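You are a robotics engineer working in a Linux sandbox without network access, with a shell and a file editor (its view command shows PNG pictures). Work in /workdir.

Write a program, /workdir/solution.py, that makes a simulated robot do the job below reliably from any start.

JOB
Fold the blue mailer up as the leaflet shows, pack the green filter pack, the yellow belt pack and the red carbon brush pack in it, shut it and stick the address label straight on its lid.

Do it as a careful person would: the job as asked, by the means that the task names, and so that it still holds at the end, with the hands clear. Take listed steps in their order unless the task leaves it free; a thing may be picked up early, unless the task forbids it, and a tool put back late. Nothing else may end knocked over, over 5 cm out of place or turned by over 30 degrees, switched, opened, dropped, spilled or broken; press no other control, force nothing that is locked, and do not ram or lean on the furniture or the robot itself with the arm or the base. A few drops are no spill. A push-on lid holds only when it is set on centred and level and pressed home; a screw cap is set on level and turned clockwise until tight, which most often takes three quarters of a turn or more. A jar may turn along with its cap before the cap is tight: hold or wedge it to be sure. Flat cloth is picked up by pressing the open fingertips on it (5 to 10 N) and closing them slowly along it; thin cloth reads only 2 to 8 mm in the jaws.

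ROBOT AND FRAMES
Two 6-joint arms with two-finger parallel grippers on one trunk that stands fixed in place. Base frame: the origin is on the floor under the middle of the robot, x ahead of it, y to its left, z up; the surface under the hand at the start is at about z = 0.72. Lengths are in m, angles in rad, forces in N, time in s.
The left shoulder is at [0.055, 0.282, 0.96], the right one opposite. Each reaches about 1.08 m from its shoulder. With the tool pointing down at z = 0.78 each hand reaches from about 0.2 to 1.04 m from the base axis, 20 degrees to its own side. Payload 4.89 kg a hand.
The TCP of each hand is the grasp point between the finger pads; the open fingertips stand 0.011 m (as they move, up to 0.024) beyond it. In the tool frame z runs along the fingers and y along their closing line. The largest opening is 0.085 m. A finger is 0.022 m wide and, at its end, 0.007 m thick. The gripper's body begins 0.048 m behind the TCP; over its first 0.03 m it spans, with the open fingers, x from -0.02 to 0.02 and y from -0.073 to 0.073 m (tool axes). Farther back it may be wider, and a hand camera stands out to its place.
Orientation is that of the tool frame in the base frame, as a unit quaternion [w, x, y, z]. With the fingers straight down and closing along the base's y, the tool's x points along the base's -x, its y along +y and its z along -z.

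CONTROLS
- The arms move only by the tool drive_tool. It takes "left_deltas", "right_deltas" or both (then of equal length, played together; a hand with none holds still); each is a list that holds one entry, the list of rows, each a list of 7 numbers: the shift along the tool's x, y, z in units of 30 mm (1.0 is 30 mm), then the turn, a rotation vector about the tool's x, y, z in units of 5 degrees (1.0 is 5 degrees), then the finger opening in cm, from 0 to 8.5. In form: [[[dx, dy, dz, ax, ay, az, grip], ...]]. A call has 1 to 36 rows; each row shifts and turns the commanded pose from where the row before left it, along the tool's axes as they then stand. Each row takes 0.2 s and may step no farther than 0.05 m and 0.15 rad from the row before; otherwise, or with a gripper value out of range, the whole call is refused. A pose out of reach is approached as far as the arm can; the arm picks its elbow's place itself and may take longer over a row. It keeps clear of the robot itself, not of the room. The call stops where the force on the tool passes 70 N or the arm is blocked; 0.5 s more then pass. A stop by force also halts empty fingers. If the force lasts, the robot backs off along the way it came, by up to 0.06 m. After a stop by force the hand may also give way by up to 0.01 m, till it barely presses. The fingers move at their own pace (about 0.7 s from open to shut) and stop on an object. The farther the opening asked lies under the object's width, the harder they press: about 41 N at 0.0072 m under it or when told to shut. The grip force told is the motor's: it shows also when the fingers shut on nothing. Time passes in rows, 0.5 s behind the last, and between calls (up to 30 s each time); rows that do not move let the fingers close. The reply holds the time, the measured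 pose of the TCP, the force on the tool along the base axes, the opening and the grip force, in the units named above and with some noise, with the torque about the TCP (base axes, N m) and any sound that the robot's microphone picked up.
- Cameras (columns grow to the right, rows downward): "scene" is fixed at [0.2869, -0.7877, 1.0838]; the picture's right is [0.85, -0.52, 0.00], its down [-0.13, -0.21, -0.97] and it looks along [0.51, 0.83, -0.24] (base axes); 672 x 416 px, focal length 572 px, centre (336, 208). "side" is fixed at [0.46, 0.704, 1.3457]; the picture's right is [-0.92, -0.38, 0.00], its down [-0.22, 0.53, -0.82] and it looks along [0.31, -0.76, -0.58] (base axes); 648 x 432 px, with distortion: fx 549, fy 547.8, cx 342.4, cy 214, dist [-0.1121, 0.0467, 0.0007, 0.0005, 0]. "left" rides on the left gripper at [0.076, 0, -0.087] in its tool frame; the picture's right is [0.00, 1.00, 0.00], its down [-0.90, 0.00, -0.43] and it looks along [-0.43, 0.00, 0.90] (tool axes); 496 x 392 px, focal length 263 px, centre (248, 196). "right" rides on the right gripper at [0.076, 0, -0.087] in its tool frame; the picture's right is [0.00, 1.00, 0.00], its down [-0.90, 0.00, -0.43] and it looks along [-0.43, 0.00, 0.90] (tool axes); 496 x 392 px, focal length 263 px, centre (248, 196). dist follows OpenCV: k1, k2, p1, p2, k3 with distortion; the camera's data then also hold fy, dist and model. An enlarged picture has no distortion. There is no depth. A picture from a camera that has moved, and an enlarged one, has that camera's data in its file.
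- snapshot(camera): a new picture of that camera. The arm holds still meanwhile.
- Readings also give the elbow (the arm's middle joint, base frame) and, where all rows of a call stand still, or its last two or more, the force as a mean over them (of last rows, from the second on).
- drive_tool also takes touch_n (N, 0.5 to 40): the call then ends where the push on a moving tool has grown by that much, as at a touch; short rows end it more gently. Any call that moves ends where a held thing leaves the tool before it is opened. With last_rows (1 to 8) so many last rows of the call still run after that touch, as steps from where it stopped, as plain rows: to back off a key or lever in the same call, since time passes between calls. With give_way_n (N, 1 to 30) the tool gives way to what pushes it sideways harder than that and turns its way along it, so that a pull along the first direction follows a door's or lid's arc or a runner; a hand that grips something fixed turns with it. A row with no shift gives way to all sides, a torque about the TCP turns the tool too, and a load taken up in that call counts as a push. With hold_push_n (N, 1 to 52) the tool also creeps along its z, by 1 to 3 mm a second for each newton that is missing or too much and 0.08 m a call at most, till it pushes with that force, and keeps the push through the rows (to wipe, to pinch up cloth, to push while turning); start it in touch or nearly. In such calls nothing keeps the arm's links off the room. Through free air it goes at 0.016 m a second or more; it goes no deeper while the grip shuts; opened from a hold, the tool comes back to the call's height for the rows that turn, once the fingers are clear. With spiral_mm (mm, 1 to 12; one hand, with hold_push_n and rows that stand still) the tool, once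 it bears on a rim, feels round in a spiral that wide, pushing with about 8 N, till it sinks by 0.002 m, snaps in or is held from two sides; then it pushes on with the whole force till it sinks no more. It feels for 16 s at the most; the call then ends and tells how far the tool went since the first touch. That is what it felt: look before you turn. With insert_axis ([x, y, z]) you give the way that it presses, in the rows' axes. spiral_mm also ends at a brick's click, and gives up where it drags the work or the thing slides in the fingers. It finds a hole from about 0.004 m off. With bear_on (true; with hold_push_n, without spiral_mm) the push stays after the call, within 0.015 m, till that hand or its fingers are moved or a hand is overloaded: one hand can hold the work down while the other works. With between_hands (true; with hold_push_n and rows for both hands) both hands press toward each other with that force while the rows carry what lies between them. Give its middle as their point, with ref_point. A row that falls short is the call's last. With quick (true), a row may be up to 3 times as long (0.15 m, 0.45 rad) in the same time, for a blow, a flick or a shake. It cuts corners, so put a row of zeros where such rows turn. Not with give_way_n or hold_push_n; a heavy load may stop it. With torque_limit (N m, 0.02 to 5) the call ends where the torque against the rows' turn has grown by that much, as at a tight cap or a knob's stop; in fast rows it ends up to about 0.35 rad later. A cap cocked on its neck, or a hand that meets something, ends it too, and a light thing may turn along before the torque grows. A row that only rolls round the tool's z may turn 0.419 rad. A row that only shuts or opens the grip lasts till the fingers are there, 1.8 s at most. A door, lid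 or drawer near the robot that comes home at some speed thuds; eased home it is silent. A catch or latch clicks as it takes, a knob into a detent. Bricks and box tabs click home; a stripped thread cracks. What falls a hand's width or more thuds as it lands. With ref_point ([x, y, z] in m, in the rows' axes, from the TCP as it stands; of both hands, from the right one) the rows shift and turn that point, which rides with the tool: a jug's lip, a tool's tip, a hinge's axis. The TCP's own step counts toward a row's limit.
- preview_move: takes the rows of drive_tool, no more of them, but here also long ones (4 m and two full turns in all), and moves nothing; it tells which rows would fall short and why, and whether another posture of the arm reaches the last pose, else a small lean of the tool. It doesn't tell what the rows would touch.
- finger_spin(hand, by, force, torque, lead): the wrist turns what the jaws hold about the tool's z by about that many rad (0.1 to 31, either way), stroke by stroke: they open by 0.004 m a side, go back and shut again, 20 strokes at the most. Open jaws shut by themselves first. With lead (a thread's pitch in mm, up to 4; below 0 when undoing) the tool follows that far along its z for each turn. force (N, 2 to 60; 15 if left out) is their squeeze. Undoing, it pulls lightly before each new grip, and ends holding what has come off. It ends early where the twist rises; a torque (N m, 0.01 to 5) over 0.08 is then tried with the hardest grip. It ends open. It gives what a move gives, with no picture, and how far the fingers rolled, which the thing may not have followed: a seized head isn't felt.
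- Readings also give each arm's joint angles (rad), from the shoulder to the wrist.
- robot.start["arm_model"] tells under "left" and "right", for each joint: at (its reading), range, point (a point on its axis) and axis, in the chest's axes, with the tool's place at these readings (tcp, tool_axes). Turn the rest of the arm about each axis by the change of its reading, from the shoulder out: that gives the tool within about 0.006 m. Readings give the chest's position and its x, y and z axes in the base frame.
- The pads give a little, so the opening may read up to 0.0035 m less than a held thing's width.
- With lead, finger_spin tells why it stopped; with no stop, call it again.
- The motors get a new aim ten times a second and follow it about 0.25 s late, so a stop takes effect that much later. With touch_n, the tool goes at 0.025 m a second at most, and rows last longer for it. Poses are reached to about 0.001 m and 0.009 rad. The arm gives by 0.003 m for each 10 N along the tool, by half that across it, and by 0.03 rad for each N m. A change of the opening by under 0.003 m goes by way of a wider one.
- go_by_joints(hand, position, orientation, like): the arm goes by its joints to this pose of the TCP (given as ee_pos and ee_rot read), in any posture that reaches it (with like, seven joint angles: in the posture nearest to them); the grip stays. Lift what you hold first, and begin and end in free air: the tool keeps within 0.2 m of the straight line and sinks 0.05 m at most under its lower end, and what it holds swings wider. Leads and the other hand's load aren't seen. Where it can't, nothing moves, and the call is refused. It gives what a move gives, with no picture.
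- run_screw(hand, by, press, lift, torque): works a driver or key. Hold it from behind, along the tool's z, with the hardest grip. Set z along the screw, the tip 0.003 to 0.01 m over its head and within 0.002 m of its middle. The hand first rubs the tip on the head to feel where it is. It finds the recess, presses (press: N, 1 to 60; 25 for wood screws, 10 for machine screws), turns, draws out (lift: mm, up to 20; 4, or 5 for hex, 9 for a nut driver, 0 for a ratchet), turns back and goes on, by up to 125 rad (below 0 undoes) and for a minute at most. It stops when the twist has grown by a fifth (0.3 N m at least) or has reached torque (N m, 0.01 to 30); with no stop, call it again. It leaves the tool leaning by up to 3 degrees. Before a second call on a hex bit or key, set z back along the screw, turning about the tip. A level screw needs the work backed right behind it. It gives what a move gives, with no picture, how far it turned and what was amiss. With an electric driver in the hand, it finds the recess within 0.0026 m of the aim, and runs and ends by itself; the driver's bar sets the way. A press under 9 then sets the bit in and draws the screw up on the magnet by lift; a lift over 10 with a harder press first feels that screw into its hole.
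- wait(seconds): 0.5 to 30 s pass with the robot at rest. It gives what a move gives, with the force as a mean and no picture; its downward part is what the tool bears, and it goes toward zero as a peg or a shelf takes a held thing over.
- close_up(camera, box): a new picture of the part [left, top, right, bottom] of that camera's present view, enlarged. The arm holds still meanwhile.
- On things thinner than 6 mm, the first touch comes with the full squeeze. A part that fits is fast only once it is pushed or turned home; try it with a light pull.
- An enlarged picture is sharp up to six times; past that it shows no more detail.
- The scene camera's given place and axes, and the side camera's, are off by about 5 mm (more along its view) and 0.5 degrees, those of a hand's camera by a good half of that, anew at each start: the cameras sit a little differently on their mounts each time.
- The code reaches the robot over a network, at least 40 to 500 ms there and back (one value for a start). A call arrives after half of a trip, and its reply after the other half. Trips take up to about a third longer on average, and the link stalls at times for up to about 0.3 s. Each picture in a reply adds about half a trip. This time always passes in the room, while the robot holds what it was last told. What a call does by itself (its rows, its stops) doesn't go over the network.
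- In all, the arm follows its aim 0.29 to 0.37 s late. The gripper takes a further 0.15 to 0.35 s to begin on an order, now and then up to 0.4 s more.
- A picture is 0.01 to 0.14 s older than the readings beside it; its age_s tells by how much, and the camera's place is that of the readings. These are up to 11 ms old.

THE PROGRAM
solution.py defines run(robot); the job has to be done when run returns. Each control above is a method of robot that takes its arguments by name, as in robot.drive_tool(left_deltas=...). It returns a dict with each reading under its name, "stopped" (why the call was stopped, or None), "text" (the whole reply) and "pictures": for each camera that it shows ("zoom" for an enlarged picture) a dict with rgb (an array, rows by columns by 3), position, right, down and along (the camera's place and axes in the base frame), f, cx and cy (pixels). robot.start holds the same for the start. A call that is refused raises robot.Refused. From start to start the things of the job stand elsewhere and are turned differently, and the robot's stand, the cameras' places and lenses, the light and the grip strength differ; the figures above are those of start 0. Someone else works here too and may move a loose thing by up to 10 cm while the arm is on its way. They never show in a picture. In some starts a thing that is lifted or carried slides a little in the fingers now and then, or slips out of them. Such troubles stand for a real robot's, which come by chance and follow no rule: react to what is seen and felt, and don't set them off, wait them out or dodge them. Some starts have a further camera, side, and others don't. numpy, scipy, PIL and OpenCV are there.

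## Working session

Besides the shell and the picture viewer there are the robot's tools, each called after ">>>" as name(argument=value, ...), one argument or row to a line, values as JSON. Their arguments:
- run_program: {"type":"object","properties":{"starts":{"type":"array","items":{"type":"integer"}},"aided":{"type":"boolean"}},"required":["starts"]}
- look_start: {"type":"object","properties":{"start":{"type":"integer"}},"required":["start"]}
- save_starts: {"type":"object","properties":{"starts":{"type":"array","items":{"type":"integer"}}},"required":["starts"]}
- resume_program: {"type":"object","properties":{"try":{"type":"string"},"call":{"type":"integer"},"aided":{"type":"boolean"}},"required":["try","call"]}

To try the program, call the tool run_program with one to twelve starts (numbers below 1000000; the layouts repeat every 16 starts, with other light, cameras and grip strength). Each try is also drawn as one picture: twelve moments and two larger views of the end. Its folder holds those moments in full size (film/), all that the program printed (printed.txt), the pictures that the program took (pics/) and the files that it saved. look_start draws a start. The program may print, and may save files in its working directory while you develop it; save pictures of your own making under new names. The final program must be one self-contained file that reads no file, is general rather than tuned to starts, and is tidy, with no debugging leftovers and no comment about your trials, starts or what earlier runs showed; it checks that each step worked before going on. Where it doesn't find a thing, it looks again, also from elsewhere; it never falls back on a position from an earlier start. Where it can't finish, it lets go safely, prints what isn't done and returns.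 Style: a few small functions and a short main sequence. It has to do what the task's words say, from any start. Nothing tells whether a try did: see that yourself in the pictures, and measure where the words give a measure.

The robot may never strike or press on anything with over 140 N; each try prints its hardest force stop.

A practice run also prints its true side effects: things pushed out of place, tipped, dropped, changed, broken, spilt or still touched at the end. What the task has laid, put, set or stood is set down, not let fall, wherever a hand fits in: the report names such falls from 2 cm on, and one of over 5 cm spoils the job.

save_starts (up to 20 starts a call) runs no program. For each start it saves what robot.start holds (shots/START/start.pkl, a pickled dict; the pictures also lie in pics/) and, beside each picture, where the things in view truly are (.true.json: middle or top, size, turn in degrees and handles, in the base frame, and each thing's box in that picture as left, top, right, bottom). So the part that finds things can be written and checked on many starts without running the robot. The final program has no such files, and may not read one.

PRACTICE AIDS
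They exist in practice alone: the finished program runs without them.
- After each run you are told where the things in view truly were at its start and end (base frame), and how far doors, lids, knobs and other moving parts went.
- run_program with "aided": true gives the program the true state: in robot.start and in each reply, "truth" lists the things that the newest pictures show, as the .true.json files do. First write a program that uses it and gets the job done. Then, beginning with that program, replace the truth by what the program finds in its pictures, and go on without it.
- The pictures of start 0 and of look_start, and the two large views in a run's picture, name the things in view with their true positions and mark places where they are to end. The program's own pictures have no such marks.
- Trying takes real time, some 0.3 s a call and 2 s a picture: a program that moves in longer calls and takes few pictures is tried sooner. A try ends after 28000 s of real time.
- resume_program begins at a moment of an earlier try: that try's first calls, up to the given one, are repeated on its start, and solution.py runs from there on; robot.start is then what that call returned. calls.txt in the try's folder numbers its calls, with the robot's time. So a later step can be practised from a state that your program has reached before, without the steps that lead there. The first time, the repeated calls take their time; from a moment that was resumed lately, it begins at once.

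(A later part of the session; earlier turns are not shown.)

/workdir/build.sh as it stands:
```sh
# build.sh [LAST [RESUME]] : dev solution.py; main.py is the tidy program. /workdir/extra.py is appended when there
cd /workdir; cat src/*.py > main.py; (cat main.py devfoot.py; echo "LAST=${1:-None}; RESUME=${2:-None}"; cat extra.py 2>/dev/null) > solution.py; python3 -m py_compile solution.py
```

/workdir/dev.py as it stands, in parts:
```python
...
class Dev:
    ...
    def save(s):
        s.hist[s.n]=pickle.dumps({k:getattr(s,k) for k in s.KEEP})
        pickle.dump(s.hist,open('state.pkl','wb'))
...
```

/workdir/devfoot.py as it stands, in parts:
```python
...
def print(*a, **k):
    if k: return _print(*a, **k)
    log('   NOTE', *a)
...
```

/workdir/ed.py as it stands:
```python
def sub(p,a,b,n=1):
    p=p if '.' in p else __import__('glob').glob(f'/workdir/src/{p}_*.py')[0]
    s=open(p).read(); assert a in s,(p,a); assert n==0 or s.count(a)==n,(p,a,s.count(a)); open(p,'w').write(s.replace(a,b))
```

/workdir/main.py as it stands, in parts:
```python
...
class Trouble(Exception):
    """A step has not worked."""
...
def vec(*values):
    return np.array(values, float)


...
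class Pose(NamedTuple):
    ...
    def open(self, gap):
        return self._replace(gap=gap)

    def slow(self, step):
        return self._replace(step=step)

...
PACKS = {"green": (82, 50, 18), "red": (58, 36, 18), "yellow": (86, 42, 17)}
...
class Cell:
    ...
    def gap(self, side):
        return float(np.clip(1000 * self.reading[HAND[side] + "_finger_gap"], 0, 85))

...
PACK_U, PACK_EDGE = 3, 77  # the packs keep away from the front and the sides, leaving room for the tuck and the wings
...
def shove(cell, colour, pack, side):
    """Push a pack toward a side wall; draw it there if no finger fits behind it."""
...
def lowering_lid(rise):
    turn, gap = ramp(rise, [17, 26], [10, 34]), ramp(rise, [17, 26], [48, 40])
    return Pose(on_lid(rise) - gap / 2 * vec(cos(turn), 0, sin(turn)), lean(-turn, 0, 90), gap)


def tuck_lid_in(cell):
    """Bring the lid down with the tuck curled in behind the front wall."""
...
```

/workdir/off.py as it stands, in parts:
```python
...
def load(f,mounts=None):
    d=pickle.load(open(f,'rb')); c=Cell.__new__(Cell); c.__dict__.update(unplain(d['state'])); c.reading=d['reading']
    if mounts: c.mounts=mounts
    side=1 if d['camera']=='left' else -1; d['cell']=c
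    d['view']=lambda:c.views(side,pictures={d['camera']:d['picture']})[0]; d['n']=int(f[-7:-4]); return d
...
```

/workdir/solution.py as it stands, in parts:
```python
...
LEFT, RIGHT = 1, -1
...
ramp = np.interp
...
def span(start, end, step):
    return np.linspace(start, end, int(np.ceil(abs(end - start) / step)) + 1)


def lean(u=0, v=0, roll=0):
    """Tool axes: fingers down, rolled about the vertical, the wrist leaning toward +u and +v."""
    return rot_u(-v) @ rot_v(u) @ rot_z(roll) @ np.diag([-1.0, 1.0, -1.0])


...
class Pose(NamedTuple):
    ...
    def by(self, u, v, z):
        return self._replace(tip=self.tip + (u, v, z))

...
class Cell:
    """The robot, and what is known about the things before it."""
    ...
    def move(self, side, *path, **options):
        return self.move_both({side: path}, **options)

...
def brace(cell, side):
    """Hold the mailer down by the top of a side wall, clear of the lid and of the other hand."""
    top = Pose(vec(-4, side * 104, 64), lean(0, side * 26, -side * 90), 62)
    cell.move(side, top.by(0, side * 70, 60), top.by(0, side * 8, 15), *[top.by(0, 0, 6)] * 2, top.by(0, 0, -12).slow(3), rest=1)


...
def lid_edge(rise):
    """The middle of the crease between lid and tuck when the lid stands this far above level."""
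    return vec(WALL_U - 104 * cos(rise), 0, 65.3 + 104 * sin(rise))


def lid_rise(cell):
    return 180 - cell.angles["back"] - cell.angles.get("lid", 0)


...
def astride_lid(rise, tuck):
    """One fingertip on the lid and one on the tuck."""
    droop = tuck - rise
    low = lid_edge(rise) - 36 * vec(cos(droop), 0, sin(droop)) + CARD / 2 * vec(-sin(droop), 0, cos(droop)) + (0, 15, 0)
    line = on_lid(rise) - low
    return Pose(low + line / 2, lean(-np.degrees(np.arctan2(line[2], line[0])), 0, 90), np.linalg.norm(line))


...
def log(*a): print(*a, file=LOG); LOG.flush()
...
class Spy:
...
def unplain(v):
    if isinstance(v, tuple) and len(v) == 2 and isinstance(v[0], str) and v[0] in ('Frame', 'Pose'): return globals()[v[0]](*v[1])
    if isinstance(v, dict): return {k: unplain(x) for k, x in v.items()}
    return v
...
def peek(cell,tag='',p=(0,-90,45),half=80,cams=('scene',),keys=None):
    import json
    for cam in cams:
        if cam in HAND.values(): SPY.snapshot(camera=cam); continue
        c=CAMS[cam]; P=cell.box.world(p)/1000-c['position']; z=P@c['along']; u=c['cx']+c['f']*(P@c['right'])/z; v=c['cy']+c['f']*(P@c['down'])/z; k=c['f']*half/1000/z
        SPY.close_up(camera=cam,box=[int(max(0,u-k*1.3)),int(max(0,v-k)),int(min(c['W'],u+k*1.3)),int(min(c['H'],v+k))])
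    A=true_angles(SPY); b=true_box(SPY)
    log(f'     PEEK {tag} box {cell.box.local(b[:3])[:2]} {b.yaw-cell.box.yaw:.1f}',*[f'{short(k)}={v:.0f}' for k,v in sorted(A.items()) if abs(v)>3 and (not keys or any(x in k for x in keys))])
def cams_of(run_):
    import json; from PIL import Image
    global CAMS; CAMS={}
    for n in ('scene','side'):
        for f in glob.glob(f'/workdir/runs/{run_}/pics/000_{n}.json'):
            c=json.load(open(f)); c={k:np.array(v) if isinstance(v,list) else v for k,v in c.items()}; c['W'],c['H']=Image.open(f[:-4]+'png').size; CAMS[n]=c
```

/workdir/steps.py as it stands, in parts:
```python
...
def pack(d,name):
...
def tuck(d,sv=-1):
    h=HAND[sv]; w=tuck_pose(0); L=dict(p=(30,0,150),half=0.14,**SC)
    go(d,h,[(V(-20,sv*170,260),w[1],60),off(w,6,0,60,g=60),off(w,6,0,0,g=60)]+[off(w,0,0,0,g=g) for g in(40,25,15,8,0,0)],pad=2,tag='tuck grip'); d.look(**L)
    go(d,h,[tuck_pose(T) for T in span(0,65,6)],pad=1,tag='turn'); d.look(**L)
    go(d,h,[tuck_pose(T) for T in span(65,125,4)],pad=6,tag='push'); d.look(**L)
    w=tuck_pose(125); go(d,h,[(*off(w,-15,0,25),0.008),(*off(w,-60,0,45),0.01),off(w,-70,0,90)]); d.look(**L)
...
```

View /workdir/runs/089_start148/film.png

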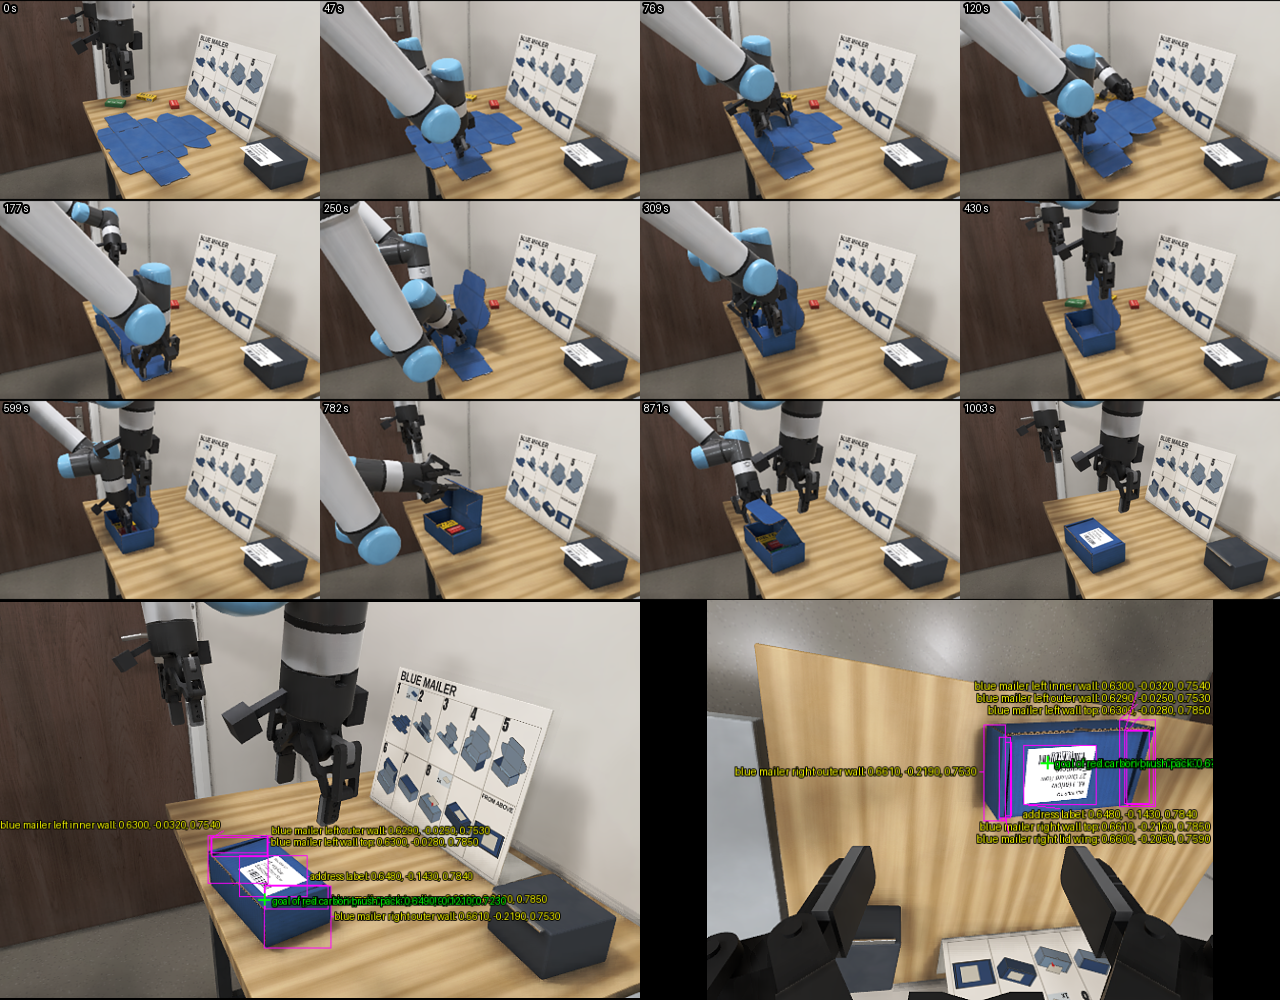

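```bash
cd /workdir && sed -n '/STEP 11 /,/STEP 14 /p' runs/084_start118/log.txt | grep -vE "look_round|measure>|>measure|real" | cut -c1-170 | head -34; ls runs/089_start148/snap_3[5-7]*; python3 - <<'EOF'
import pickle,glob,numpy as np
from PIL import Image
fs=[f for f in sorted(glob.glob('/workdir/runs/089_start148/snap_*.pkl')) if 353<=int(f[-7:-4])<=373][:8]
ims=[pickle.load(open(f,'rb'))['picture']['rgb'] for f in fs]
Image.fromarray(np.vstack([np.hstack(ims[:4]),np.hstack(ims[4:8])])).resize((1600,632)).save('/workdir/pics/m148.png'); print(fs)
EOF
```

```text
STEP 11 fold the right wing (call 280)
#281 t=610 fold_wing>brace:1163 L[ -3.9 102.2  62.8] F[-0.4  2.9 20.3] g60.6
#282 t=617 attempt>fold_wing:1183 L[ -3.7 102.4  62.8] F[-1.1  1.4 18.1] g60.6 R[ 37.5 -54.7 118.4] F[-1.  -0.5 -0.5] g0.0
#283 t=618 attempt>fold_wing:1183 L[ -3.7 102.4  62.8] F[-1.   2.6 18.9] g60.6 R[ 37.5 -54.7 118.4] F[-0.9 -1.4 -0.4] g0.0
#284 t=621 attempt>fold_wing:1184 L[ -3.6 102.4  62.7] F[-0.5  2.9 18.8] g60.6 R[ -12.6 -161.2  160. ] F[-0.3 -0.5  0.3] g0.0
#285 t=625 fold_wing>release_brace:1167 L[-42.1 184.7 255.2] F[-0.6 -0.2 -0.2] g85.0
   measure 0.91 moved [ 0.7 -0.3] 0.3 z 720.1 F=90 B=90 RWg=91
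STEP 12 fold the tuck (call 292)
#293 t=640 fold_tuck>brace:1163 L[ -4.  104.5  62.4] F[-2.7  0.2 15.8] g63.8
#294 t=648 attempt>fold_tuck:1209 L[ -3.8 104.6  62.3] F[-1.1 -1.  16.3] g63.6 R[ 54.8 -50.6 196.9] F[-1.   0.9  0.6] g2.8
#295 t=656 attempt>fold_tuck:1212 L[ -3.5 105.1  62.2] F[-1.3 -0.5 14.8] g63.6 R[120.4 -49.9 126.8] F[3.  1.8 5.1] g3.6
#296 t=657 attempt>fold_tuck:1212 L[ -3.5 105.1  62.2] F[-0.2 -0.2 15.2] g63.6 R[120.4 -50.  126.7] F[3.4 0.6 5.9] g3.6
#297 t=664 attempt>fold_tuck:1214 L[ -3.5 105.2  62. ] F[-1.6  1.4 15.5] g63.6 R[ -31.9 -110.7  248.7] F[-0.4 -0.2 -0.4] g30.0
#298 t=668 fold_tuck>release_brace:1167 L[-41.  185.3 256.7] F[-0.5 -1.4 -0.7] g85.0
   measure 0.80 moved [14.  -0.4] 0.4 z 720.1 F=79 B=92 T=76 L=-13
STEP 13 tuck the lid in (call 305)
#306 t=686 tuck_lid_in>brace:1163 L[ -2.9 103.3  62.9] F[-1.5  0.7 22.1] g62.9
#307 t=693 attempt>tuck_lid_in:1243 L[ -4.4 103.2  62.3] F[-6.5  0.3 22.2] g63.3 R[-10.1  16.6 137.8] F[12.9 -3.7  3.6] g69.2
#308 t=698 attempt>tuck_lid_in:1244 L[ -4.5 103.3  62.2] F[-6.2  1.7 20.4] g63.4 R[-22.8  16.5  97. ] F[ 6.8 -1.  16.9] g48.7
#309 t=702 attempt>tuck_lid_in:1245 L[ -4.3 103.5  62.2] F[-4.3  0.8 21.8] g63.4 R[-41.4  16.7  74.8] F[-2.6 -1.4  5.6] g48.0
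#310 t=704 attempt>tuck_lid_in:1246 R[-41.5  15.6  90.8] F[-0.5  0.7  6.2] g52.1 stopped in row 5 (right hand): the held thing left the tool; the commanded pose is now th
#311 t=705 attempt>tuck_lid_in:1246 R[-39.4  -6.  112.7] F[ 0.9 -0.4  1.5] g48.8 stopped in row 5 (right hand): the held thing left the tool; the commanded pose is now th
#312 t=706 attempt>tuck_lid_in:1246 R[-42.6 -63.2 170.4] F[0.5 0.7 0.6] g48.8
#313 t=710 tuck_lid_in>release_brace:1167 L[-35.7 188.5 261.1] F[ 0.7 -0.4  0.8] g85.0
   measure 0.83 moved [-10.7  -0.7] -1.3 z 720.1 F=81 B=91 T=75 L=39
   NOTE Trouble: the lid crease stands at 39 degrees
#321 t=724 attempt>let_go:1381 L[-34.2 189.9 369.4] F[ 0.7 -0.1  0.4] g85.0
#322 t=727 attempt>let_go:1381 R[ -25.5 -192.   369.2] F[ 0.  -0.2  0.3] g85.0
   measure 0.91 moved [1.2 0.1] 0.2 z 720.1 F=90 B=92 T=75 L=38
#330 t=743 tuck_lid_in>brace:1163 L[ -2.2 103.7  62.2] F[-6.7  1.  22.6] g63.8
#331 t=749 attempt>tuck_lid_in:1243 L[ -1.9 103.6  62.1] F[-5.7  0.9 23.4] g63.6 R[-16.5  13.7 130.9] F[ 0.1 -0.7  0.1] g59.1
#332 t=754 attempt>tuck_lid_in:1244 L[ -1.3 103.8  62.3] F[-4.4  0.7 22.2] g63.6 R[-25.1  13.9  87.9] F[-1.   0.9  1.5] g39.8
#333 t=758 attempt>tuck_lid_in:1245 L[ -1.2 103.9  62.2] F[-4.2  1.1 21.4] g63.6 R[-39.7  14.8  75.2] F[-1.   1.1  4.6] g48.7
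#334 t=760 attempt>tuck_lid_in:1246 L[ -1.1 103.7  62.2] F[-4.3  1.5 22.5] g63.6 R[-38.5 -63.4 173. ] F[ 0.3 -0.7 -0.4] g47.9
runs/089_start148/snap_354.pkl
runs/089_start148/snap_355.pkl
runs/089_start148/snap_357.pkl
runs/089_start148/snap_358.pkl
runs/089_start148/snap_368.pkl
runs/089_start148/snap_369.pkl
runs/089_start148/snap_371.pkl
runs/089_start148/snap_372.pkl
runs/089_start148/snap_375.pkl
runs/089_start148/snap_376.pkl
runs/089_start148/snap_378.pkl
runs/089_start148/snap_379.pkl
['/workdir/runs/089_start148/snap_354.pkl', '/workdir/runs/089_start148/snap_355.pkl', '/workdir/runs/089_start148/snap_357.pkl', '/workdir/runs/089_start148/snap_358.pkl', '/workdir/runs/089_start148/snap_368.pkl', '/workdir/runs/089_start148/snap_369.pkl', '/workdir/runs/089_start148/snap_371.pkl', '/workdir/runs/089_start148/snap_372.pkl']
```

View /workdir/pics/m148.png

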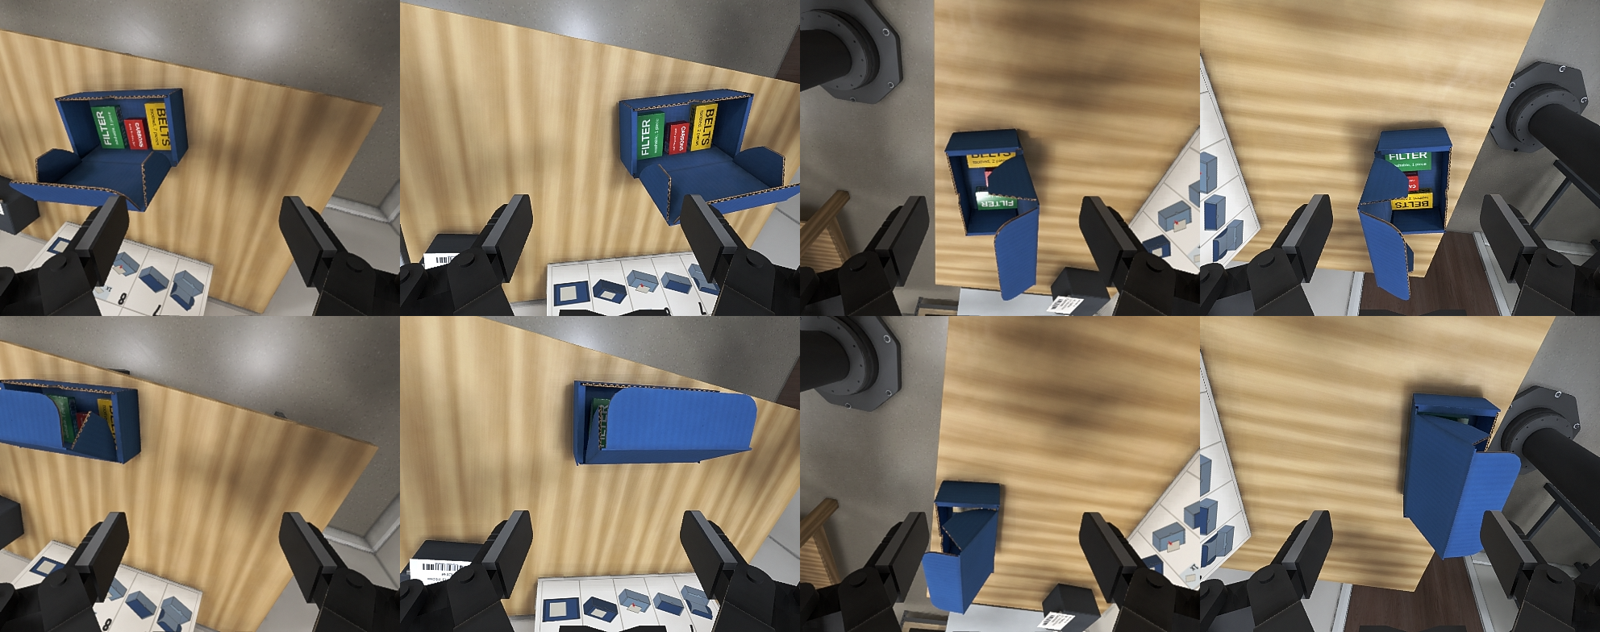

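```bash
cd /workdir && for f in runs/08[2349]_*/log.txt runs/088_*/log.txt; do python3 - $f <<'EOF'
import sys,re
t=open(sys.argv[1]).read()
m=re.search(r'STEP \d+ fold the tuck.*?(?=STEP \d+ press the lid|\Z)',t,re.S)
if m:
    s=m[0]; br=re.search(r'fold_tuck>brace\S* L(\[.*?\]) F(\[.*?\]) g(\S+)',s)
    tk=[re.search(r'R(\[.*?\]) F(\[.*?\])',l) for l in s.split('\n') if 'attempt>fold_tuck' in l and ' R[' in l]
    far=max(tk,key=lambda x:float(x[1][1:-1].split()[0]))
    me=re.search(r'measure (\S+) moved (\[.*?\]) (\S+) z \S+ (?:ERR \[.*?\] \S+ )?(.*)',s)
    c=re.search(r'attempt>tuck_lid_in.*? R(\[.*?\]) F(\[.*?\]) g(\S+)',s)
    print(re.sub(r' +',' ',f"{sys.argv[1][5:-8].replace('start','')} br{br[2][1:-1].split()[2]} far F{far[2]} | {me[1]} {me[2]} {me[3]} {me[4][:36]} | F{c[2]} g{c[3]}"))
EOF
done
```

```text
082_64 br20.7 far F[4.9 1.9 7.2] | 0.89 [ 2.3 -0.8] 1.1 F=90/90 B=84/85 T=79/77 L=-0/-1 | | F[ 0.7 -0.5 2.4] g59.5
082_79 br19.9 far F[2. 2.5 4.9] | 0.89 [ 0.9 -0.3] 0.1 F=90/90 B=83/84 T=78/75 L=0/-0 | | F[ 2.7 -0.5 0.9] g59.7
082_91 br20.1 far F[3.5 3.3 5.9] | 0.90 [ 2. -1.2] 0.9 F=90/90 B=86/87 T=77/75 L=-2/-4 | | F[ 2. -0.4 1.6] g59.5
082_92 br21.5 far F[1.3 1.1 5.8] | 0.85 [ 1.7 -1.5] 0.7 F=90/90 B=84/85 T=77/75 L=-1/-2 | | F[ 2. -0.5 1.6] g60.0
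083_113 br21.5 far F[3.6 3.6 6. ] | 0.91 [ 2.5 -1.2] 0.3 F=90 B=86 T=76 L=-1 | F[1.9 0.8 2. ] g59.2
083_115 br21.3 far F[4.2 2.7 5.9] | 0.90 [ 1.8 -1.2] 0.6 F=90 B=85 T=78 L=-0 | F[1.3 0.5 3.1] g59.6
083_116 br25.3 far F[3.3 3.9 5.6] | 0.89 [ 1.7 -0.8] 0.6 F=90 B=85 T=76 L=-2 | F[1.1 0.5 2.5] g59.9
084_117 br20.7 far F[2.1 3.1 5.3] | 0.88 [2. 0.] 0.6 F=90 B=84 T=77 L=-0 | F[2.9 0.1 0.3] g59.8
084_118 br15.8 far F[3. 1.8 5.1] | 0.80 [14. -0.4] 0.4 F=79 B=92 T=76 L=-13 | F[12.9 -3.7 3.6] g69.2
084_121 br21.2 far F[3.1 5.8 6.5] | 0.88 [ 2.5 -0.8] 0.7 F=90 B=86 T=76 L=-2 | F[ 3.3 -0.1 -0.1] g60.3
084_122 br21. far F[3.8 4.5 7.3] | 0.90 [ 1.8 -0.5] 0.5 F=90 B=84 T=76 L=1 | F[ 1.6 -1.2 1.9] g60.0
084_130 br21.8 far F[4.4 4.3 6.3] | 0.89 [ 2.2 -0.5] 0.7 F=90 B=86 T=77 L=-1 | F[2.9 0.3 0.3] g60.0
089_145 br23.2 far F[4.2 0.7 6.2] | 0.83 [ 2. -0.4] 0.5 F=90 B=84 T=61 L=1 | F[2.5 1. 0.5] g59.8
089_146 br22.1 far F[ 6.7 -11.8 8.6] | 0.89 [1.2 2.5] 0.6 F=90 B=87 T=75 L=-2 | F[0.9 0.1 2.3] g59.6
089_147 br24.7 far F[4. 3. 5.7] | 0.88 [ 2.3 -0.2] 0.9 F=90 B=86 T=78 L=-3 | F[0.7 0.3 2. ] g59.8
089_148 br14.9 far F[ 1.1 -0.3 10.8] | 0.93 [-3.1 -1.8] 3.8 F=91 B=82 T=68 L=3 | F[7.4 0.9 9.3] g73.3
089_149 br16.2 far F[0.9 5. 4.9] | 0.84 [ 1.3 -3.8] 1.4 F=90 B=84 T=77 L=-2 | F[1.2 0.9 1.6] g59.9
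089_150 br22.3 far F[2.8 6.5 5.5] | 0.90 [ 2.6 -0.8] 1.2 F=90 B=84 T=77 L=0 | F[ 2.3 -0.5 0.9] g60.2
089_153 br21.4 far F[1.6 2.7 4.2] | 0.88 [ 1.3 -1.3] 0.4 F=90 B=84 T=77 L=-1 | F[ 1. -1.1 3.3] g59.5
089_154 br23.7 far F[2.8 3.2 5.6] | 0.88 [ 2. -0.9] 0.7 F=91 B=83 T=77 L=1 | F[ 2. -1.7 1.9] g59.7
088_135 br24.3 far F[4.5 4.8 6.5] | 0.87 [ 2.2 -1.8] 0.9 F=91 B=84 T=77 L=1 | F[ 1.4 -0.3 2.2] g59.7
088_136 br20.7 far F[2.1 2. 4.6] | 0.88 [ 1.2 -0.6] 0.3 F=90 B=83 T=76 L=0 | F[1.6 1.1 1.9] g59.5
088_139 br19.9 far F[ 2.3 -0.5 5.4] | 0.84 [ 2.1 -1. ] 0.6 F=90 B=84 T=77 L=0 | F[ 1.1 -0.3 1.6] g59.5
088_140 br20.1 far F[ 2.3 -0.8 4.5] | 0.90 [ 1.9 -1.6] 0.7 F=89 B=86 T=76 L=-2 | F[ 1.3 -0.7 2.3] g59.6
088_141 br21.2 far F[2.5 5.8 5.6] | 0.89 [ 3.2 -1.5] 1.3 F=90 B=83 T=77 L=1 | F[0.3 0.2 1.8] g59.7
088_142 br23. far F[4.2 3.5 8.1] | 0.92 [ 2.3 -0.6] 1.3 F=90 B=87 T=77 L=-4 | F[0.8 0.8 2.7] g59.6
088_143 br20.2 far F[ 2. -1.3 5.4] | 0.90 [-2.3 1.3] 0.2 F=90 B=83 T=77 L=-2 | F[ 0.8 -0.4 2.5] g59.8
088_144 br20.5 far F[1.8 2.5 4.4] | 0.82 [2.5 0.2] 0.9 F=90 B=86 T=78 L=-4 | F[1.1 0.1 2.3] g59.6
```

```bash
cd /workdir; cat > exp.py <<'EOF'
def run(robot):
    global SPY
    SPY=spy=Spy(robot); marks=pickle.load(open('/workdir/runs/089_start148/marks.pkl','rb'))
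    cell=Cell.__new__(Cell); spy.n,st,cell.reading=marks[14]; cell.__dict__.update(unplain(st)); cell.robot=spy; spy.cell=cell
    cams_of('089_start148'); log(list(CAMS))
    P=lambda t: peek(cell,t,(10,0,90),130,cams=tuple(CAMS),keys=('lid','back','wing','tuck'))
    P('start')
    draw = [Pose(lid_edge(rise) + (-30, 15, -12), lean(ramp(rise, [58, 75, 98], [15, 10, 0]), 0, 90), 85)
            for rise in span(max(lid_rise(cell), 55) + 6, 58, 5)]
    curl = [astride_lid(ramp(t, [0, 0.4, 0.8, 1], [60, 45, 35, 26]), ramp(t, [0, 0.8, 1], [50, 118, 116]))
            for t in span(0.2, 1, 0.045)]
    brace(cell, LEFT)
    cell.move(RIGHT, draw[0].by(0, -150, 70), draw[0].by(0, 0, 65), *draw[:4], rest=1); P('d3')
    cell.move(RIGHT, *draw[4:7], rest=1); P('d6')
    cell.move(RIGHT, *draw[7:], rest=1); P('dend')
    cell.move(RIGHT, curl[0], rest=1); P('curl0')
EOF
./build.sh; cat exp.py >> solution.py
```

```text
(no output)
```

>>> resume_program(
  try="089_start148",
  call=359,
  aided=true,
)

```text
start 148: the program ran to its end; ended at 812 s after 15 calls; force stops 0; side effects: spares mailer lid is still touched; spares mailer flap is still touched; spares mailer left side is still touched; spares mailer left roll is still touched; picture: runs/090_start148/film.png
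truly, at the start (base frame, m): blue mailer middle [0.684, -0.075, 0.721], turned -84.0 degrees; green filter pack middle [0.689, 0.254, 0.729], turned 144.0 degrees; blue mailer inside top [0.688, -0.075, 0.723], turned -84.0 degrees; yellow belt pack middle [0.839, 0.262, 0.728], turned -49.0 degrees; red carbon brush pack middle [0.92, 0.137, 0.729], turned 74.0 degrees; address label middle [0.921, -0.377, 0.795], turned -94.0 degrees; blue mailer right front ear middle [0.612, -0.201, 0.721], turned to -0.0 degrees (shut 90.0, open 0.0); blue mailer left inner wall middle [0.664, 0.123, 0.721], turned to 0.0 degrees (shut 90.0, open 0.0); blue mailer right wall top middle [0.7, -0.239, 0.721], turned to 0.0 degrees (shut 90.0, open 0.0); blue mailer right outer wall middle [0.697, -0.204, 0.721], turned to -0.0 degrees (shut 90.0, open 0.0); blue mailer right inner wall middle [0.704, -0.273, 0.721], turned to 0.0 degrees (shut 90.0, open 0.0); blue mailer left wall top middle [0.667, 0.089, 0.721], turned to 0.0 degrees (shut 90.0, open 0.0); blue mailer front wall middle [0.599, -0.084, 0.721], turned to 0.0 degrees (shut 90.0, open 0.0); blue mailer left outer wall middle [0.671, 0.054, 0.721], turned to -0.0 degrees (shut 90.0, open 0.0); blue mailer left front ear middle [0.588, 0.034, 0.721], turned to -0.0 degrees (shut 90.0, open 0.0); blue mailer right back ear middle [0.779, -0.184, 0.721], turned to 0.0 degrees (shut 90.0, open 0.0)
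truly, at the end (base frame, m): blue mailer middle [0.668, -0.033, 0.721], turned -77.0 degrees; green filter pack middle [0.69, -0.078, 0.732], turned -167.0 degrees; blue mailer inside top [0.672, -0.032, 0.723], turned -77.0 degrees; yellow belt pack middle [0.664, 0.023, 0.731], turned 13.0 degrees; red carbon brush pack middle [0.689, -0.021, 0.732], turned 13.0 degrees; address label middle [0.921, -0.377, 0.795], turned -94.0 degrees; blue mailer tuck flap middle [0.652, -0.037, 0.875], turned to 75.3 degrees (shut 90.0, open 0.0); blue mailer left wall top middle [0.647, 0.06, 0.785], turned to 87.2 degrees (shut 90.0, open 0.0); blue mailer left lid wing middle [0.659, 0.054, 0.823], turned to 90.9 degrees (shut 90.0, open 0.0); blue mailer left outer wall middle [0.646, 0.063, 0.753], turned to 89.8 degrees (shut 90.0, open 0.0); blue mailer left inner wall middle [0.648, 0.056, 0.754], turned to 92.1 degrees (shut 90.0, open 0.0); blue mailer left front ear middle [0.618, 0.053, 0.751], turned to 89.5 degrees (shut 90.0, open 0.0); blue mailer lid middle [0.699, -0.026, 0.832], turned to 22.4 degrees (shut 90.0, open 0.0); blue mailer left back ear middle [0.675, 0.066, 0.751], turned to 89.5 degrees (shut 90.0, open 0.0); blue mailer right lid wing middle [0.697, -0.112, 0.823], turned to 97.4 degrees (shut 90.0, open 0.0); blue mailer front wall middle [0.617, -0.045, 0.753], turned to 90.6 degrees (shut 90.0, open 0.0)
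truly, parts that move: blue mailer right front ear turns from 90 (shut) to 0 (open) degrees: -0 at the start, -49.1 to 168 on the way, 89.5 at the end; blue mailer left inner wall turns from 90 (shut) to 0 (open) degrees: 0 at the start, 0 to 110.3 on the way, 92.1 at the end; blue mailer right wall top turns from 90 (shut) to 0 (open) degrees: 0 at the start, -0.4 to 91.6 on the way, 90.2 at the end; blue mailer right outer wall turns from 90 (shut) to 0 (open) degrees: -0 at the start, -0 to 90.5 on the way, 89.5 at the end; blue mailer right inner wall turns from 90 (shut) to 0 (open) degrees: 0 at the start, 0 to 109.8 on the way, 89.2 at the end; blue mailer left wall top turns from 90 (shut) to 0 (open) degrees: 0 at the start, 0 to 89.7 on the way, 87.2 at the end; blue mailer front wall turns from 90 (shut) to 0 (open) degrees: 0 at the start, 0 to 152.4 on the way, 90.6 at the end; blue mailer left outer wall turns from 90 (shut) to 0 (open) degrees: -0 at the start, -0.1 to 90.4 on the way, 89.8 at the end
```

```bash
cd /workdir; cut -c1-220 runs/090_start148/log.txt; ls runs/090_start148/pics | tail -24
```

```text
['scene', 'side']
     PEEK start box [-0.1  0.3] 0.0 LWg=91 RWg=97 T=66
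#362 t=800 run>brace:1185 L[ -3.1 103.3  62.9] F[-5.9  0.2 25.1] g64.1
#363 t=806 <module>>run:1582 L[ -2.7 103.4  62.6] F[-3.3  1.3 24.9] g63.4 R[ 16.8  16.1 157.2] F[1.2 0.9 0.3] g85.0
     PEEK d3 box [-0.1  0.3] -0.0 B=84 LBE=90 LWg=91 L=7 RWg=97 T=66
#366 t=808 <module>>run:1583 L[ -2.6 103.4  62.6] F[-3.8  1.4 24.5] g63.4 R[ -7.6  16.1 152.4] F[ 1.2 -0.7  1.2] g85.0
     PEEK d6 box [-0.1  0.3] -0.0 B=91 LBE=90 LWg=91 L=12 RWg=97 T=66
#369 t=810 <module>>run:1584 L[ -2.6 103.4  62.6] F[-3.8  1.5 24.1] g63.4 R[-30.7  18.1 139.9] F[ 1.3 -1.   3.2] g85.0
     PEEK dend box [-0.1  0.3] -0.0 B=91 LBE=90 LWg=91 L=31 RWg=97 T=66
#372 t=812 <module>>run:1585 L[ -2.5 103.7  62.4] F[-4.1  1.6 24.8] g63.9 R[-11.4  18.7 138.4] F[ 9.1 -0.8  8.6] g74.4
     PEEK curl0 box [-1.1  0.5] -0.0 B=91 LBE=90 LWg=91 L=22 RWg=97 T=75
410_zoom.json
410_zoom.png
411_zoom.json
411_zoom.png
414_zoom.json
414_zoom.png
415_zoom.json
415_zoom.png
417_zoom.json
417_zoom.png
418_zoom.json
418_zoom.png
420_zoom.json
420_zoom.png
421_zoom.json
421_zoom.png
423_zoom.json
423_zoom.png
424_zoom.json
424_zoom.png
```

```bash
cd /workdir && python3 - <<'EOF'
from PIL import Image
import numpy as np
p='/workdir/runs/090_start148/pics/'
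ims=[Image.open(p+f'{n}_zoom.png').convert('RGB').resize((620,470)) for n in (420,423,421,424)]
W=Image.new('RGB',(1240,940))
for i,m in enumerate(ims): W.paste(m,(620*(i%2),470*(i//2)))
W.save('/workdir/pics/m090.png')
EOF
```

```text
(no output)
```

View /workdir/pics/m090.png

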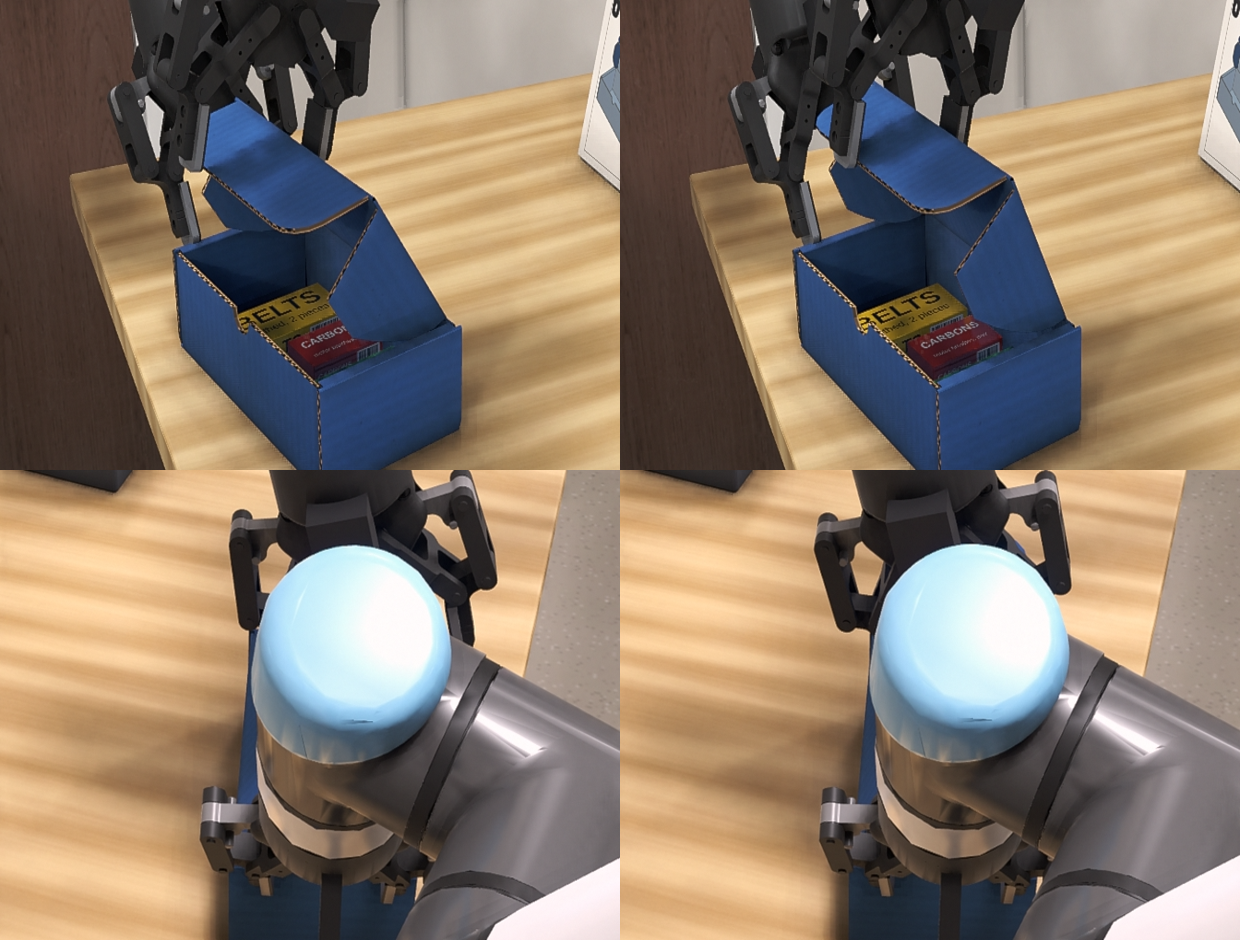

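```bash
cd /workdir && python3 - <<'EOF'
from ed import sub
sub('h','''            for t in span(0.2, 1, 0.045)]
    brace(cell, LEFT)
    cell.move(RIGHT, draw[0].by(0, -150, 70), draw[0].by(0, 0, 65), *draw, curl[0], rest=1)
    cell.move(RIGHT, *curl, rest=1)
    cell.move(RIGHT, *map(lowering_lid, span(26, 8, 1.5)), rest=2)
    cell.move(RIGHT, lowering_lid(8).by(0, 0, 25).slow(5), lowering_lid(8).by(0, -80, 100))
''','''            for t in span(0.28, 1, 0.045)]
    free = lowering_lid(8).by(0, 0, 25)
    brace(cell, LEFT)
    cell.move(RIGHT, draw[0].by(0, -150, 70), draw[0].by(0, 0, 65), *draw, draw[-1].by(3, 0, -3).open(60), rest=4)
    cell.move(RIGHT, curl[0].slow(6), *curl, rest=1)
    if cell.gap(RIGHT) > curl[-1].gap + 6:
        raise Trouble("the tuck does not curl in")
    cell.move(RIGHT, *map(lowering_lid, span(26, 8, 1.5)), rest=2)
    cell.move(RIGHT, free.slow(5), *[free.open(85)] * 4, free.by(0, -80, 75).open(85))
''')
sub('h','vec(-4, side * 104, 64)','vec(-4, side * 103.3, 64)')
sub('h','top.by(0, 0, -12).slow(3), rest=1)','top.by(0, 0, -16).slow(3), rest=1)')
sub('g','''def shove(cell, colour, pack, side):
    """Push a pack toward a side wall; draw it there if no finger fits behind it."""
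    width = PACKS[colour][1]
    start, end = (Pose(vec(PACK_U, v, 8), lean(-10)) for v in (pack.y - side * (width / 2 + 17), side * (PACK_EDGE - width - 13)))
''','''def shove(cell, colour, pack, side, room):
    """Push a pack toward a side wall; draw it there if no finger fits into the room behind it."""
    width = PACKS[colour][1]
    start, end = (Pose(vec(PACK_U, v, 8), lean(-10))
                  for v in (pack.y - side * (width + min(room, 34)) / 2, side * (PACK_EDGE - width - 11.5)))
''')
sub('g','''        short = [(colour, inside[colour], side) for colour, side in sides
                 if side * inside[colour].y + PACKS[colour][1] / 2 < PACK_EDGE - 6]
        if short:
            shove(cell, *short[-1])
''','''        edges = [inside[colour].y - side * PACKS[colour][1] / 2 for colour, side in sides]
        short = [(colour, inside[colour], side) for colour, side in sides
                 if side * inside[colour].y + PACKS[colour][1] / 2 < PACK_EDGE - 6]
        if short:
            shove(cell, *short[-1], room=edges[1] - edges[0] if len(edges) > 1 else np.inf)
''')
sub('g','''np.mean([inside[colour].y - side * PACKS[colour][1] / 2 for colour, side in sides]), 16.5)''','''np.mean(edges), 16.5)''')
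EOF
./build.sh 16 "('089_start148',14)"; grep -h "packs " runs/08[89]_*/log.txt | grep -E "packs [gry]\[[^]]*\] [gry]\[[^]]*\]$" | cut -c1-70 | head -24
```

```text
   packs g[  1.2 -52.7  -0.7] r[ 2.6 23.1  0.3]
   packs g[  1.1 -52.8  -0.7] r[ 1.6 61.8  0.1]
   packs g[  1.5 -52.5  -0.6] r[ 6.7 25.   0.4]
   packs g[  1.5 -52.4  -0.7] r[ 4.8 62.1  0.8]
   packs g[  5.9 -51.4  -0.3] y[ 5.8 25.   0.6]
   packs g[  5.7 -51.7  -0.3] y[ 5.3 55.6  1.3]
   packs r[  0.4 -61.9  -0.4] y[ 3.1 23.3  0.1]
   packs r[  0.4 -61.8  -0.3] y[ 3.5 54.4 -2.8]
   packs g[  2.  -48.4  -0.9] r[ 2.2 22.3  0.4]
   packs g[  2.4 -49.8  -0.5] r[ 0.3 60.8 -3.9]
   packs r[ 3.7 24.6 -0. ] y[  0.8 -56.9  -0.6]
   packs r[ 2.8 53.8  1.2] y[  0.8 -56.5  -0.8]
   packs g[  3.3 -50.9  -0.9] y[ 4.7 25.2 -0.3]
   packs g[  3.5 -50.6  -0.9] y[ 4.  57.1  1.2]
   packs g[  4.8 -50.3  -0.3] r[ 3.7 24.1  0.4]
   packs g[  4.9 -50.9  -0.4] r[ 3.4 60.5  0.9]
   packs g[  0.5 -50.1  -0.9] y[ 8.1 22.4  0.2]
   packs g[  0.1 -49.8  -0.9] y[ 8.1 23.6 -0.6]
   packs g[  0.8 -49.8  -0.6] y[ 8.  23.5 -0.3]
   packs g[  0.8 -50.5  -0.8] y[ 8.4 57.3 -3.4]
   packs g[  4.9 -53.3  -0.6] y[ 4.4 22.4  0.4]
   packs g[  4.5 -53.5  -0.7] y[ 1.2 56.1  1. ]
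   packs g[  2.6 -49.8  -0.5] r[ 3.2 24.8 -0.4]
   packs g[  2.4 -49.5  -0.5] r[ 2.4 59.1  1.1]
```

>>> resume_program(
  try="089_start148",
  call=359,
  aided=true,
)

```text
start 148: the program ran to its end; ended at 864 s after 25 calls; force stops 0; side effects: none; picture: runs/091_start148/film.png
truly, at the start (base frame, m): blue mailer middle [0.684, -0.075, 0.721], turned -84.0 degrees; green filter pack middle [0.689, 0.254, 0.729], turned 144.0 degrees; blue mailer inside top [0.688, -0.075, 0.723], turned -84.0 degrees; yellow belt pack middle [0.839, 0.262, 0.728], turned -49.0 degrees; red carbon brush pack middle [0.92, 0.137, 0.729], turned 74.0 degrees; address label middle [0.921, -0.377, 0.795], turned -94.0 degrees; blue mailer right front ear middle [0.612, -0.201, 0.721], turned to -0.0 degrees (shut 90.0, open 0.0); blue mailer left inner wall middle [0.664, 0.123, 0.721], turned to 0.0 degrees (shut 90.0, open 0.0); blue mailer right wall top middle [0.7, -0.239, 0.721], turned to 0.0 degrees (shut 90.0, open 0.0); blue mailer right outer wall middle [0.697, -0.204, 0.721], turned to -0.0 degrees (shut 90.0, open 0.0); blue mailer right inner wall middle [0.704, -0.273, 0.721], turned to 0.0 degrees (shut 90.0, open 0.0); blue mailer left wall top middle [0.667, 0.089, 0.721], turned to 0.0 degrees (shut 90.0, open 0.0); blue mailer front wall middle [0.599, -0.084, 0.721], turned to 0.0 degrees (shut 90.0, open 0.0); blue mailer left outer wall middle [0.671, 0.054, 0.721], turned to -0.0 degrees (shut 90.0, open 0.0); blue mailer left front ear middle [0.588, 0.034, 0.721], turned to -0.0 degrees (shut 90.0, open 0.0); blue mailer right back ear middle [0.779, -0.184, 0.721], turned to 0.0 degrees (shut 90.0, open 0.0)
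truly, at the end (base frame, m): blue mailer middle [0.669, -0.033, 0.721], turned -77.0 degrees; green filter pack middle [0.69, -0.078, 0.732], turned -167.0 degrees; blue mailer inside top [0.673, -0.032, 0.723], turned -77.0 degrees; yellow belt pack middle [0.665, 0.023, 0.731], turned 13.0 degrees; red carbon brush pack middle [0.689, -0.021, 0.732], turned 13.0 degrees; address label middle [0.921, -0.377, 0.795], turned -94.0 degrees; blue mailer right wall top middle [0.691, -0.126, 0.785], turned to 90.0 degrees (shut 90.0, open 0.0); blue mailer left wall top middle [0.647, 0.06, 0.785], turned to 87.2 degrees (shut 90.0, open 0.0); blue mailer right outer wall middle [0.691, -0.129, 0.753], turned to 89.6 degrees (shut 90.0, open 0.0); blue mailer right lid wing middle [0.689, -0.114, 0.759], turned to 97.3 degrees (shut 90.0, open 0.0); blue mailer left lid wing middle [0.65, 0.052, 0.759], turned to 90.9 degrees (shut 90.0, open 0.0); blue mailer left outer wall middle [0.647, 0.063, 0.753], turned to 89.6 degrees (shut 90.0, open 0.0); blue mailer right inner wall middle [0.69, -0.122, 0.754], turned to 89.4 degrees (shut 90.0, open 0.0); blue mailer left inner wall middle [0.648, 0.056, 0.754], turned to 92.1 degrees (shut 90.0, open 0.0); blue mailer left back ear middle [0.676, 0.066, 0.751], turned to 89.5 degrees (shut 90.0, open 0.0); blue mailer lid middle [0.669, -0.033, 0.782], turned to 91.4 degrees (shut 90.0, open 0.0)
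truly, parts that move: blue mailer right front ear turns from 90 (shut) to 0 (open) degrees: -0 at the start, -0 to -0 on the way, -0 at the end; blue mailer left inner wall turns from 90 (shut) to 0 (open) degrees: 0 at the start, 0 to 92.1 on the way, 92.1 at the end; blue mailer right wall top turns from 90 (shut) to 0 (open) degrees: 0 at the start, 0 to 90.2 on the way, 90 at the end; blue mailer right outer wall turns from 90 (shut) to 0 (open) degrees: -0 at the start, -0 to 89.6 on the way, 89.6 at the end; blue mailer right inner wall turns from 90 (shut) to 0 (open) degrees: 0 at the start, 0 to 89.4 on the way, 89.4 at the end; blue mailer left wall top turns from 90 (shut) to 0 (open) degrees: 0 at the start, 0 to 87.2 on the way, 87.2 at the end; blue mailer front wall turns from 90 (shut) to 0 (open) degrees: 0 at the start, 0 to 90.6 on the way, 89.2 at the end; blue mailer left outer wall turns from 90 (shut) to 0 (open) degrees: -0 at the start, -0 to 90.2 on the way, 89.6 at the end
```

```bash
cd /workdir && grep -vE "look_round|measure>|>measure|real" runs/091_start148/log.txt | cut -c1-190
```

```text
STEP 14 tuck the lid in (call 359)
#360 t=799 tuck_lid_in>brace:1187 L[ -3.  102.2  63.4] F[-4.7  0.3 33.1] g64.9
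#361 t=806 attempt>tuck_lid_in:1268 L[ -2.8 102.2  63.3] F[-4.6  0.2 32.3] g64.9 R[-27.7  16.1 139. ] F[ 2.   0.9 -0.1] g60.9
#362 t=812 attempt>tuck_lid_in:1269 L[ -2.7 102.4  63. ] F[-4.   1.4 30.9] g64.9 R[-24.6  16.2  89.4] F[0.  0.6 2.6] g41.2
#363 t=816 attempt>tuck_lid_in:1272 L[ -2.7 102.4  62.9] F[-4.   1.8 31.7] g64.9 R[-39.3  16.7  74.5] F[ 1.2 -0.9  1.1] g49.0
#364 t=820 attempt>tuck_lid_in:1273 L[ -2.6 102.3  62.9] F[-3.8  1.1 31.2] g64.9 R[-39.2 -63.  172.2] F[-0.2 -0.5  0. ] g85.0
#365 t=824 tuck_lid_in>release_brace:1191 L[-41.8 184.9 254.1] F[-0.6  0.6  0. ] g85.0
   measure 0.79 moved [1.3 0.6] -0.3 z 720.2 ERR [-1.5 -0.3] 0.3 F=89/-99 B=92/91 T=92/-99 L=76/77 | 
STEP 15 press the lid shut (call 372)
#373 t=842 attempt>press_lid:1280 R[-33.5   1.4  96.6] F[-0.2 -0.1 -0.2] g0.0
#374 t=846 attempt>press_lid:1281 R[-33.9   0.3  62.1] F[-1.4 -1.   4.8] g0.0
#375 t=849 attempt>press_lid:1282 R[-33.7   0.9  93.6] F[ 0.2 -0.8 -0.5] g0.0
#376 t=851 attempt>press_lid:1283 R[-34.   -0.8  67.5] F[-0.3 -0.4  0.3] g0.0
#377 t=853 attempt>press_lid:1285 R[-33.1 -58.3 169.6] F[ 0.4 -0.1  0.2] g0.0
   measure 0.87 moved [-0.2 -0.7] 0.1 z 720.2 ERR [-1.2  0.3] 0.3 F=89/-99 B=91/91 T=88/-99 L=87/91 | 
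```

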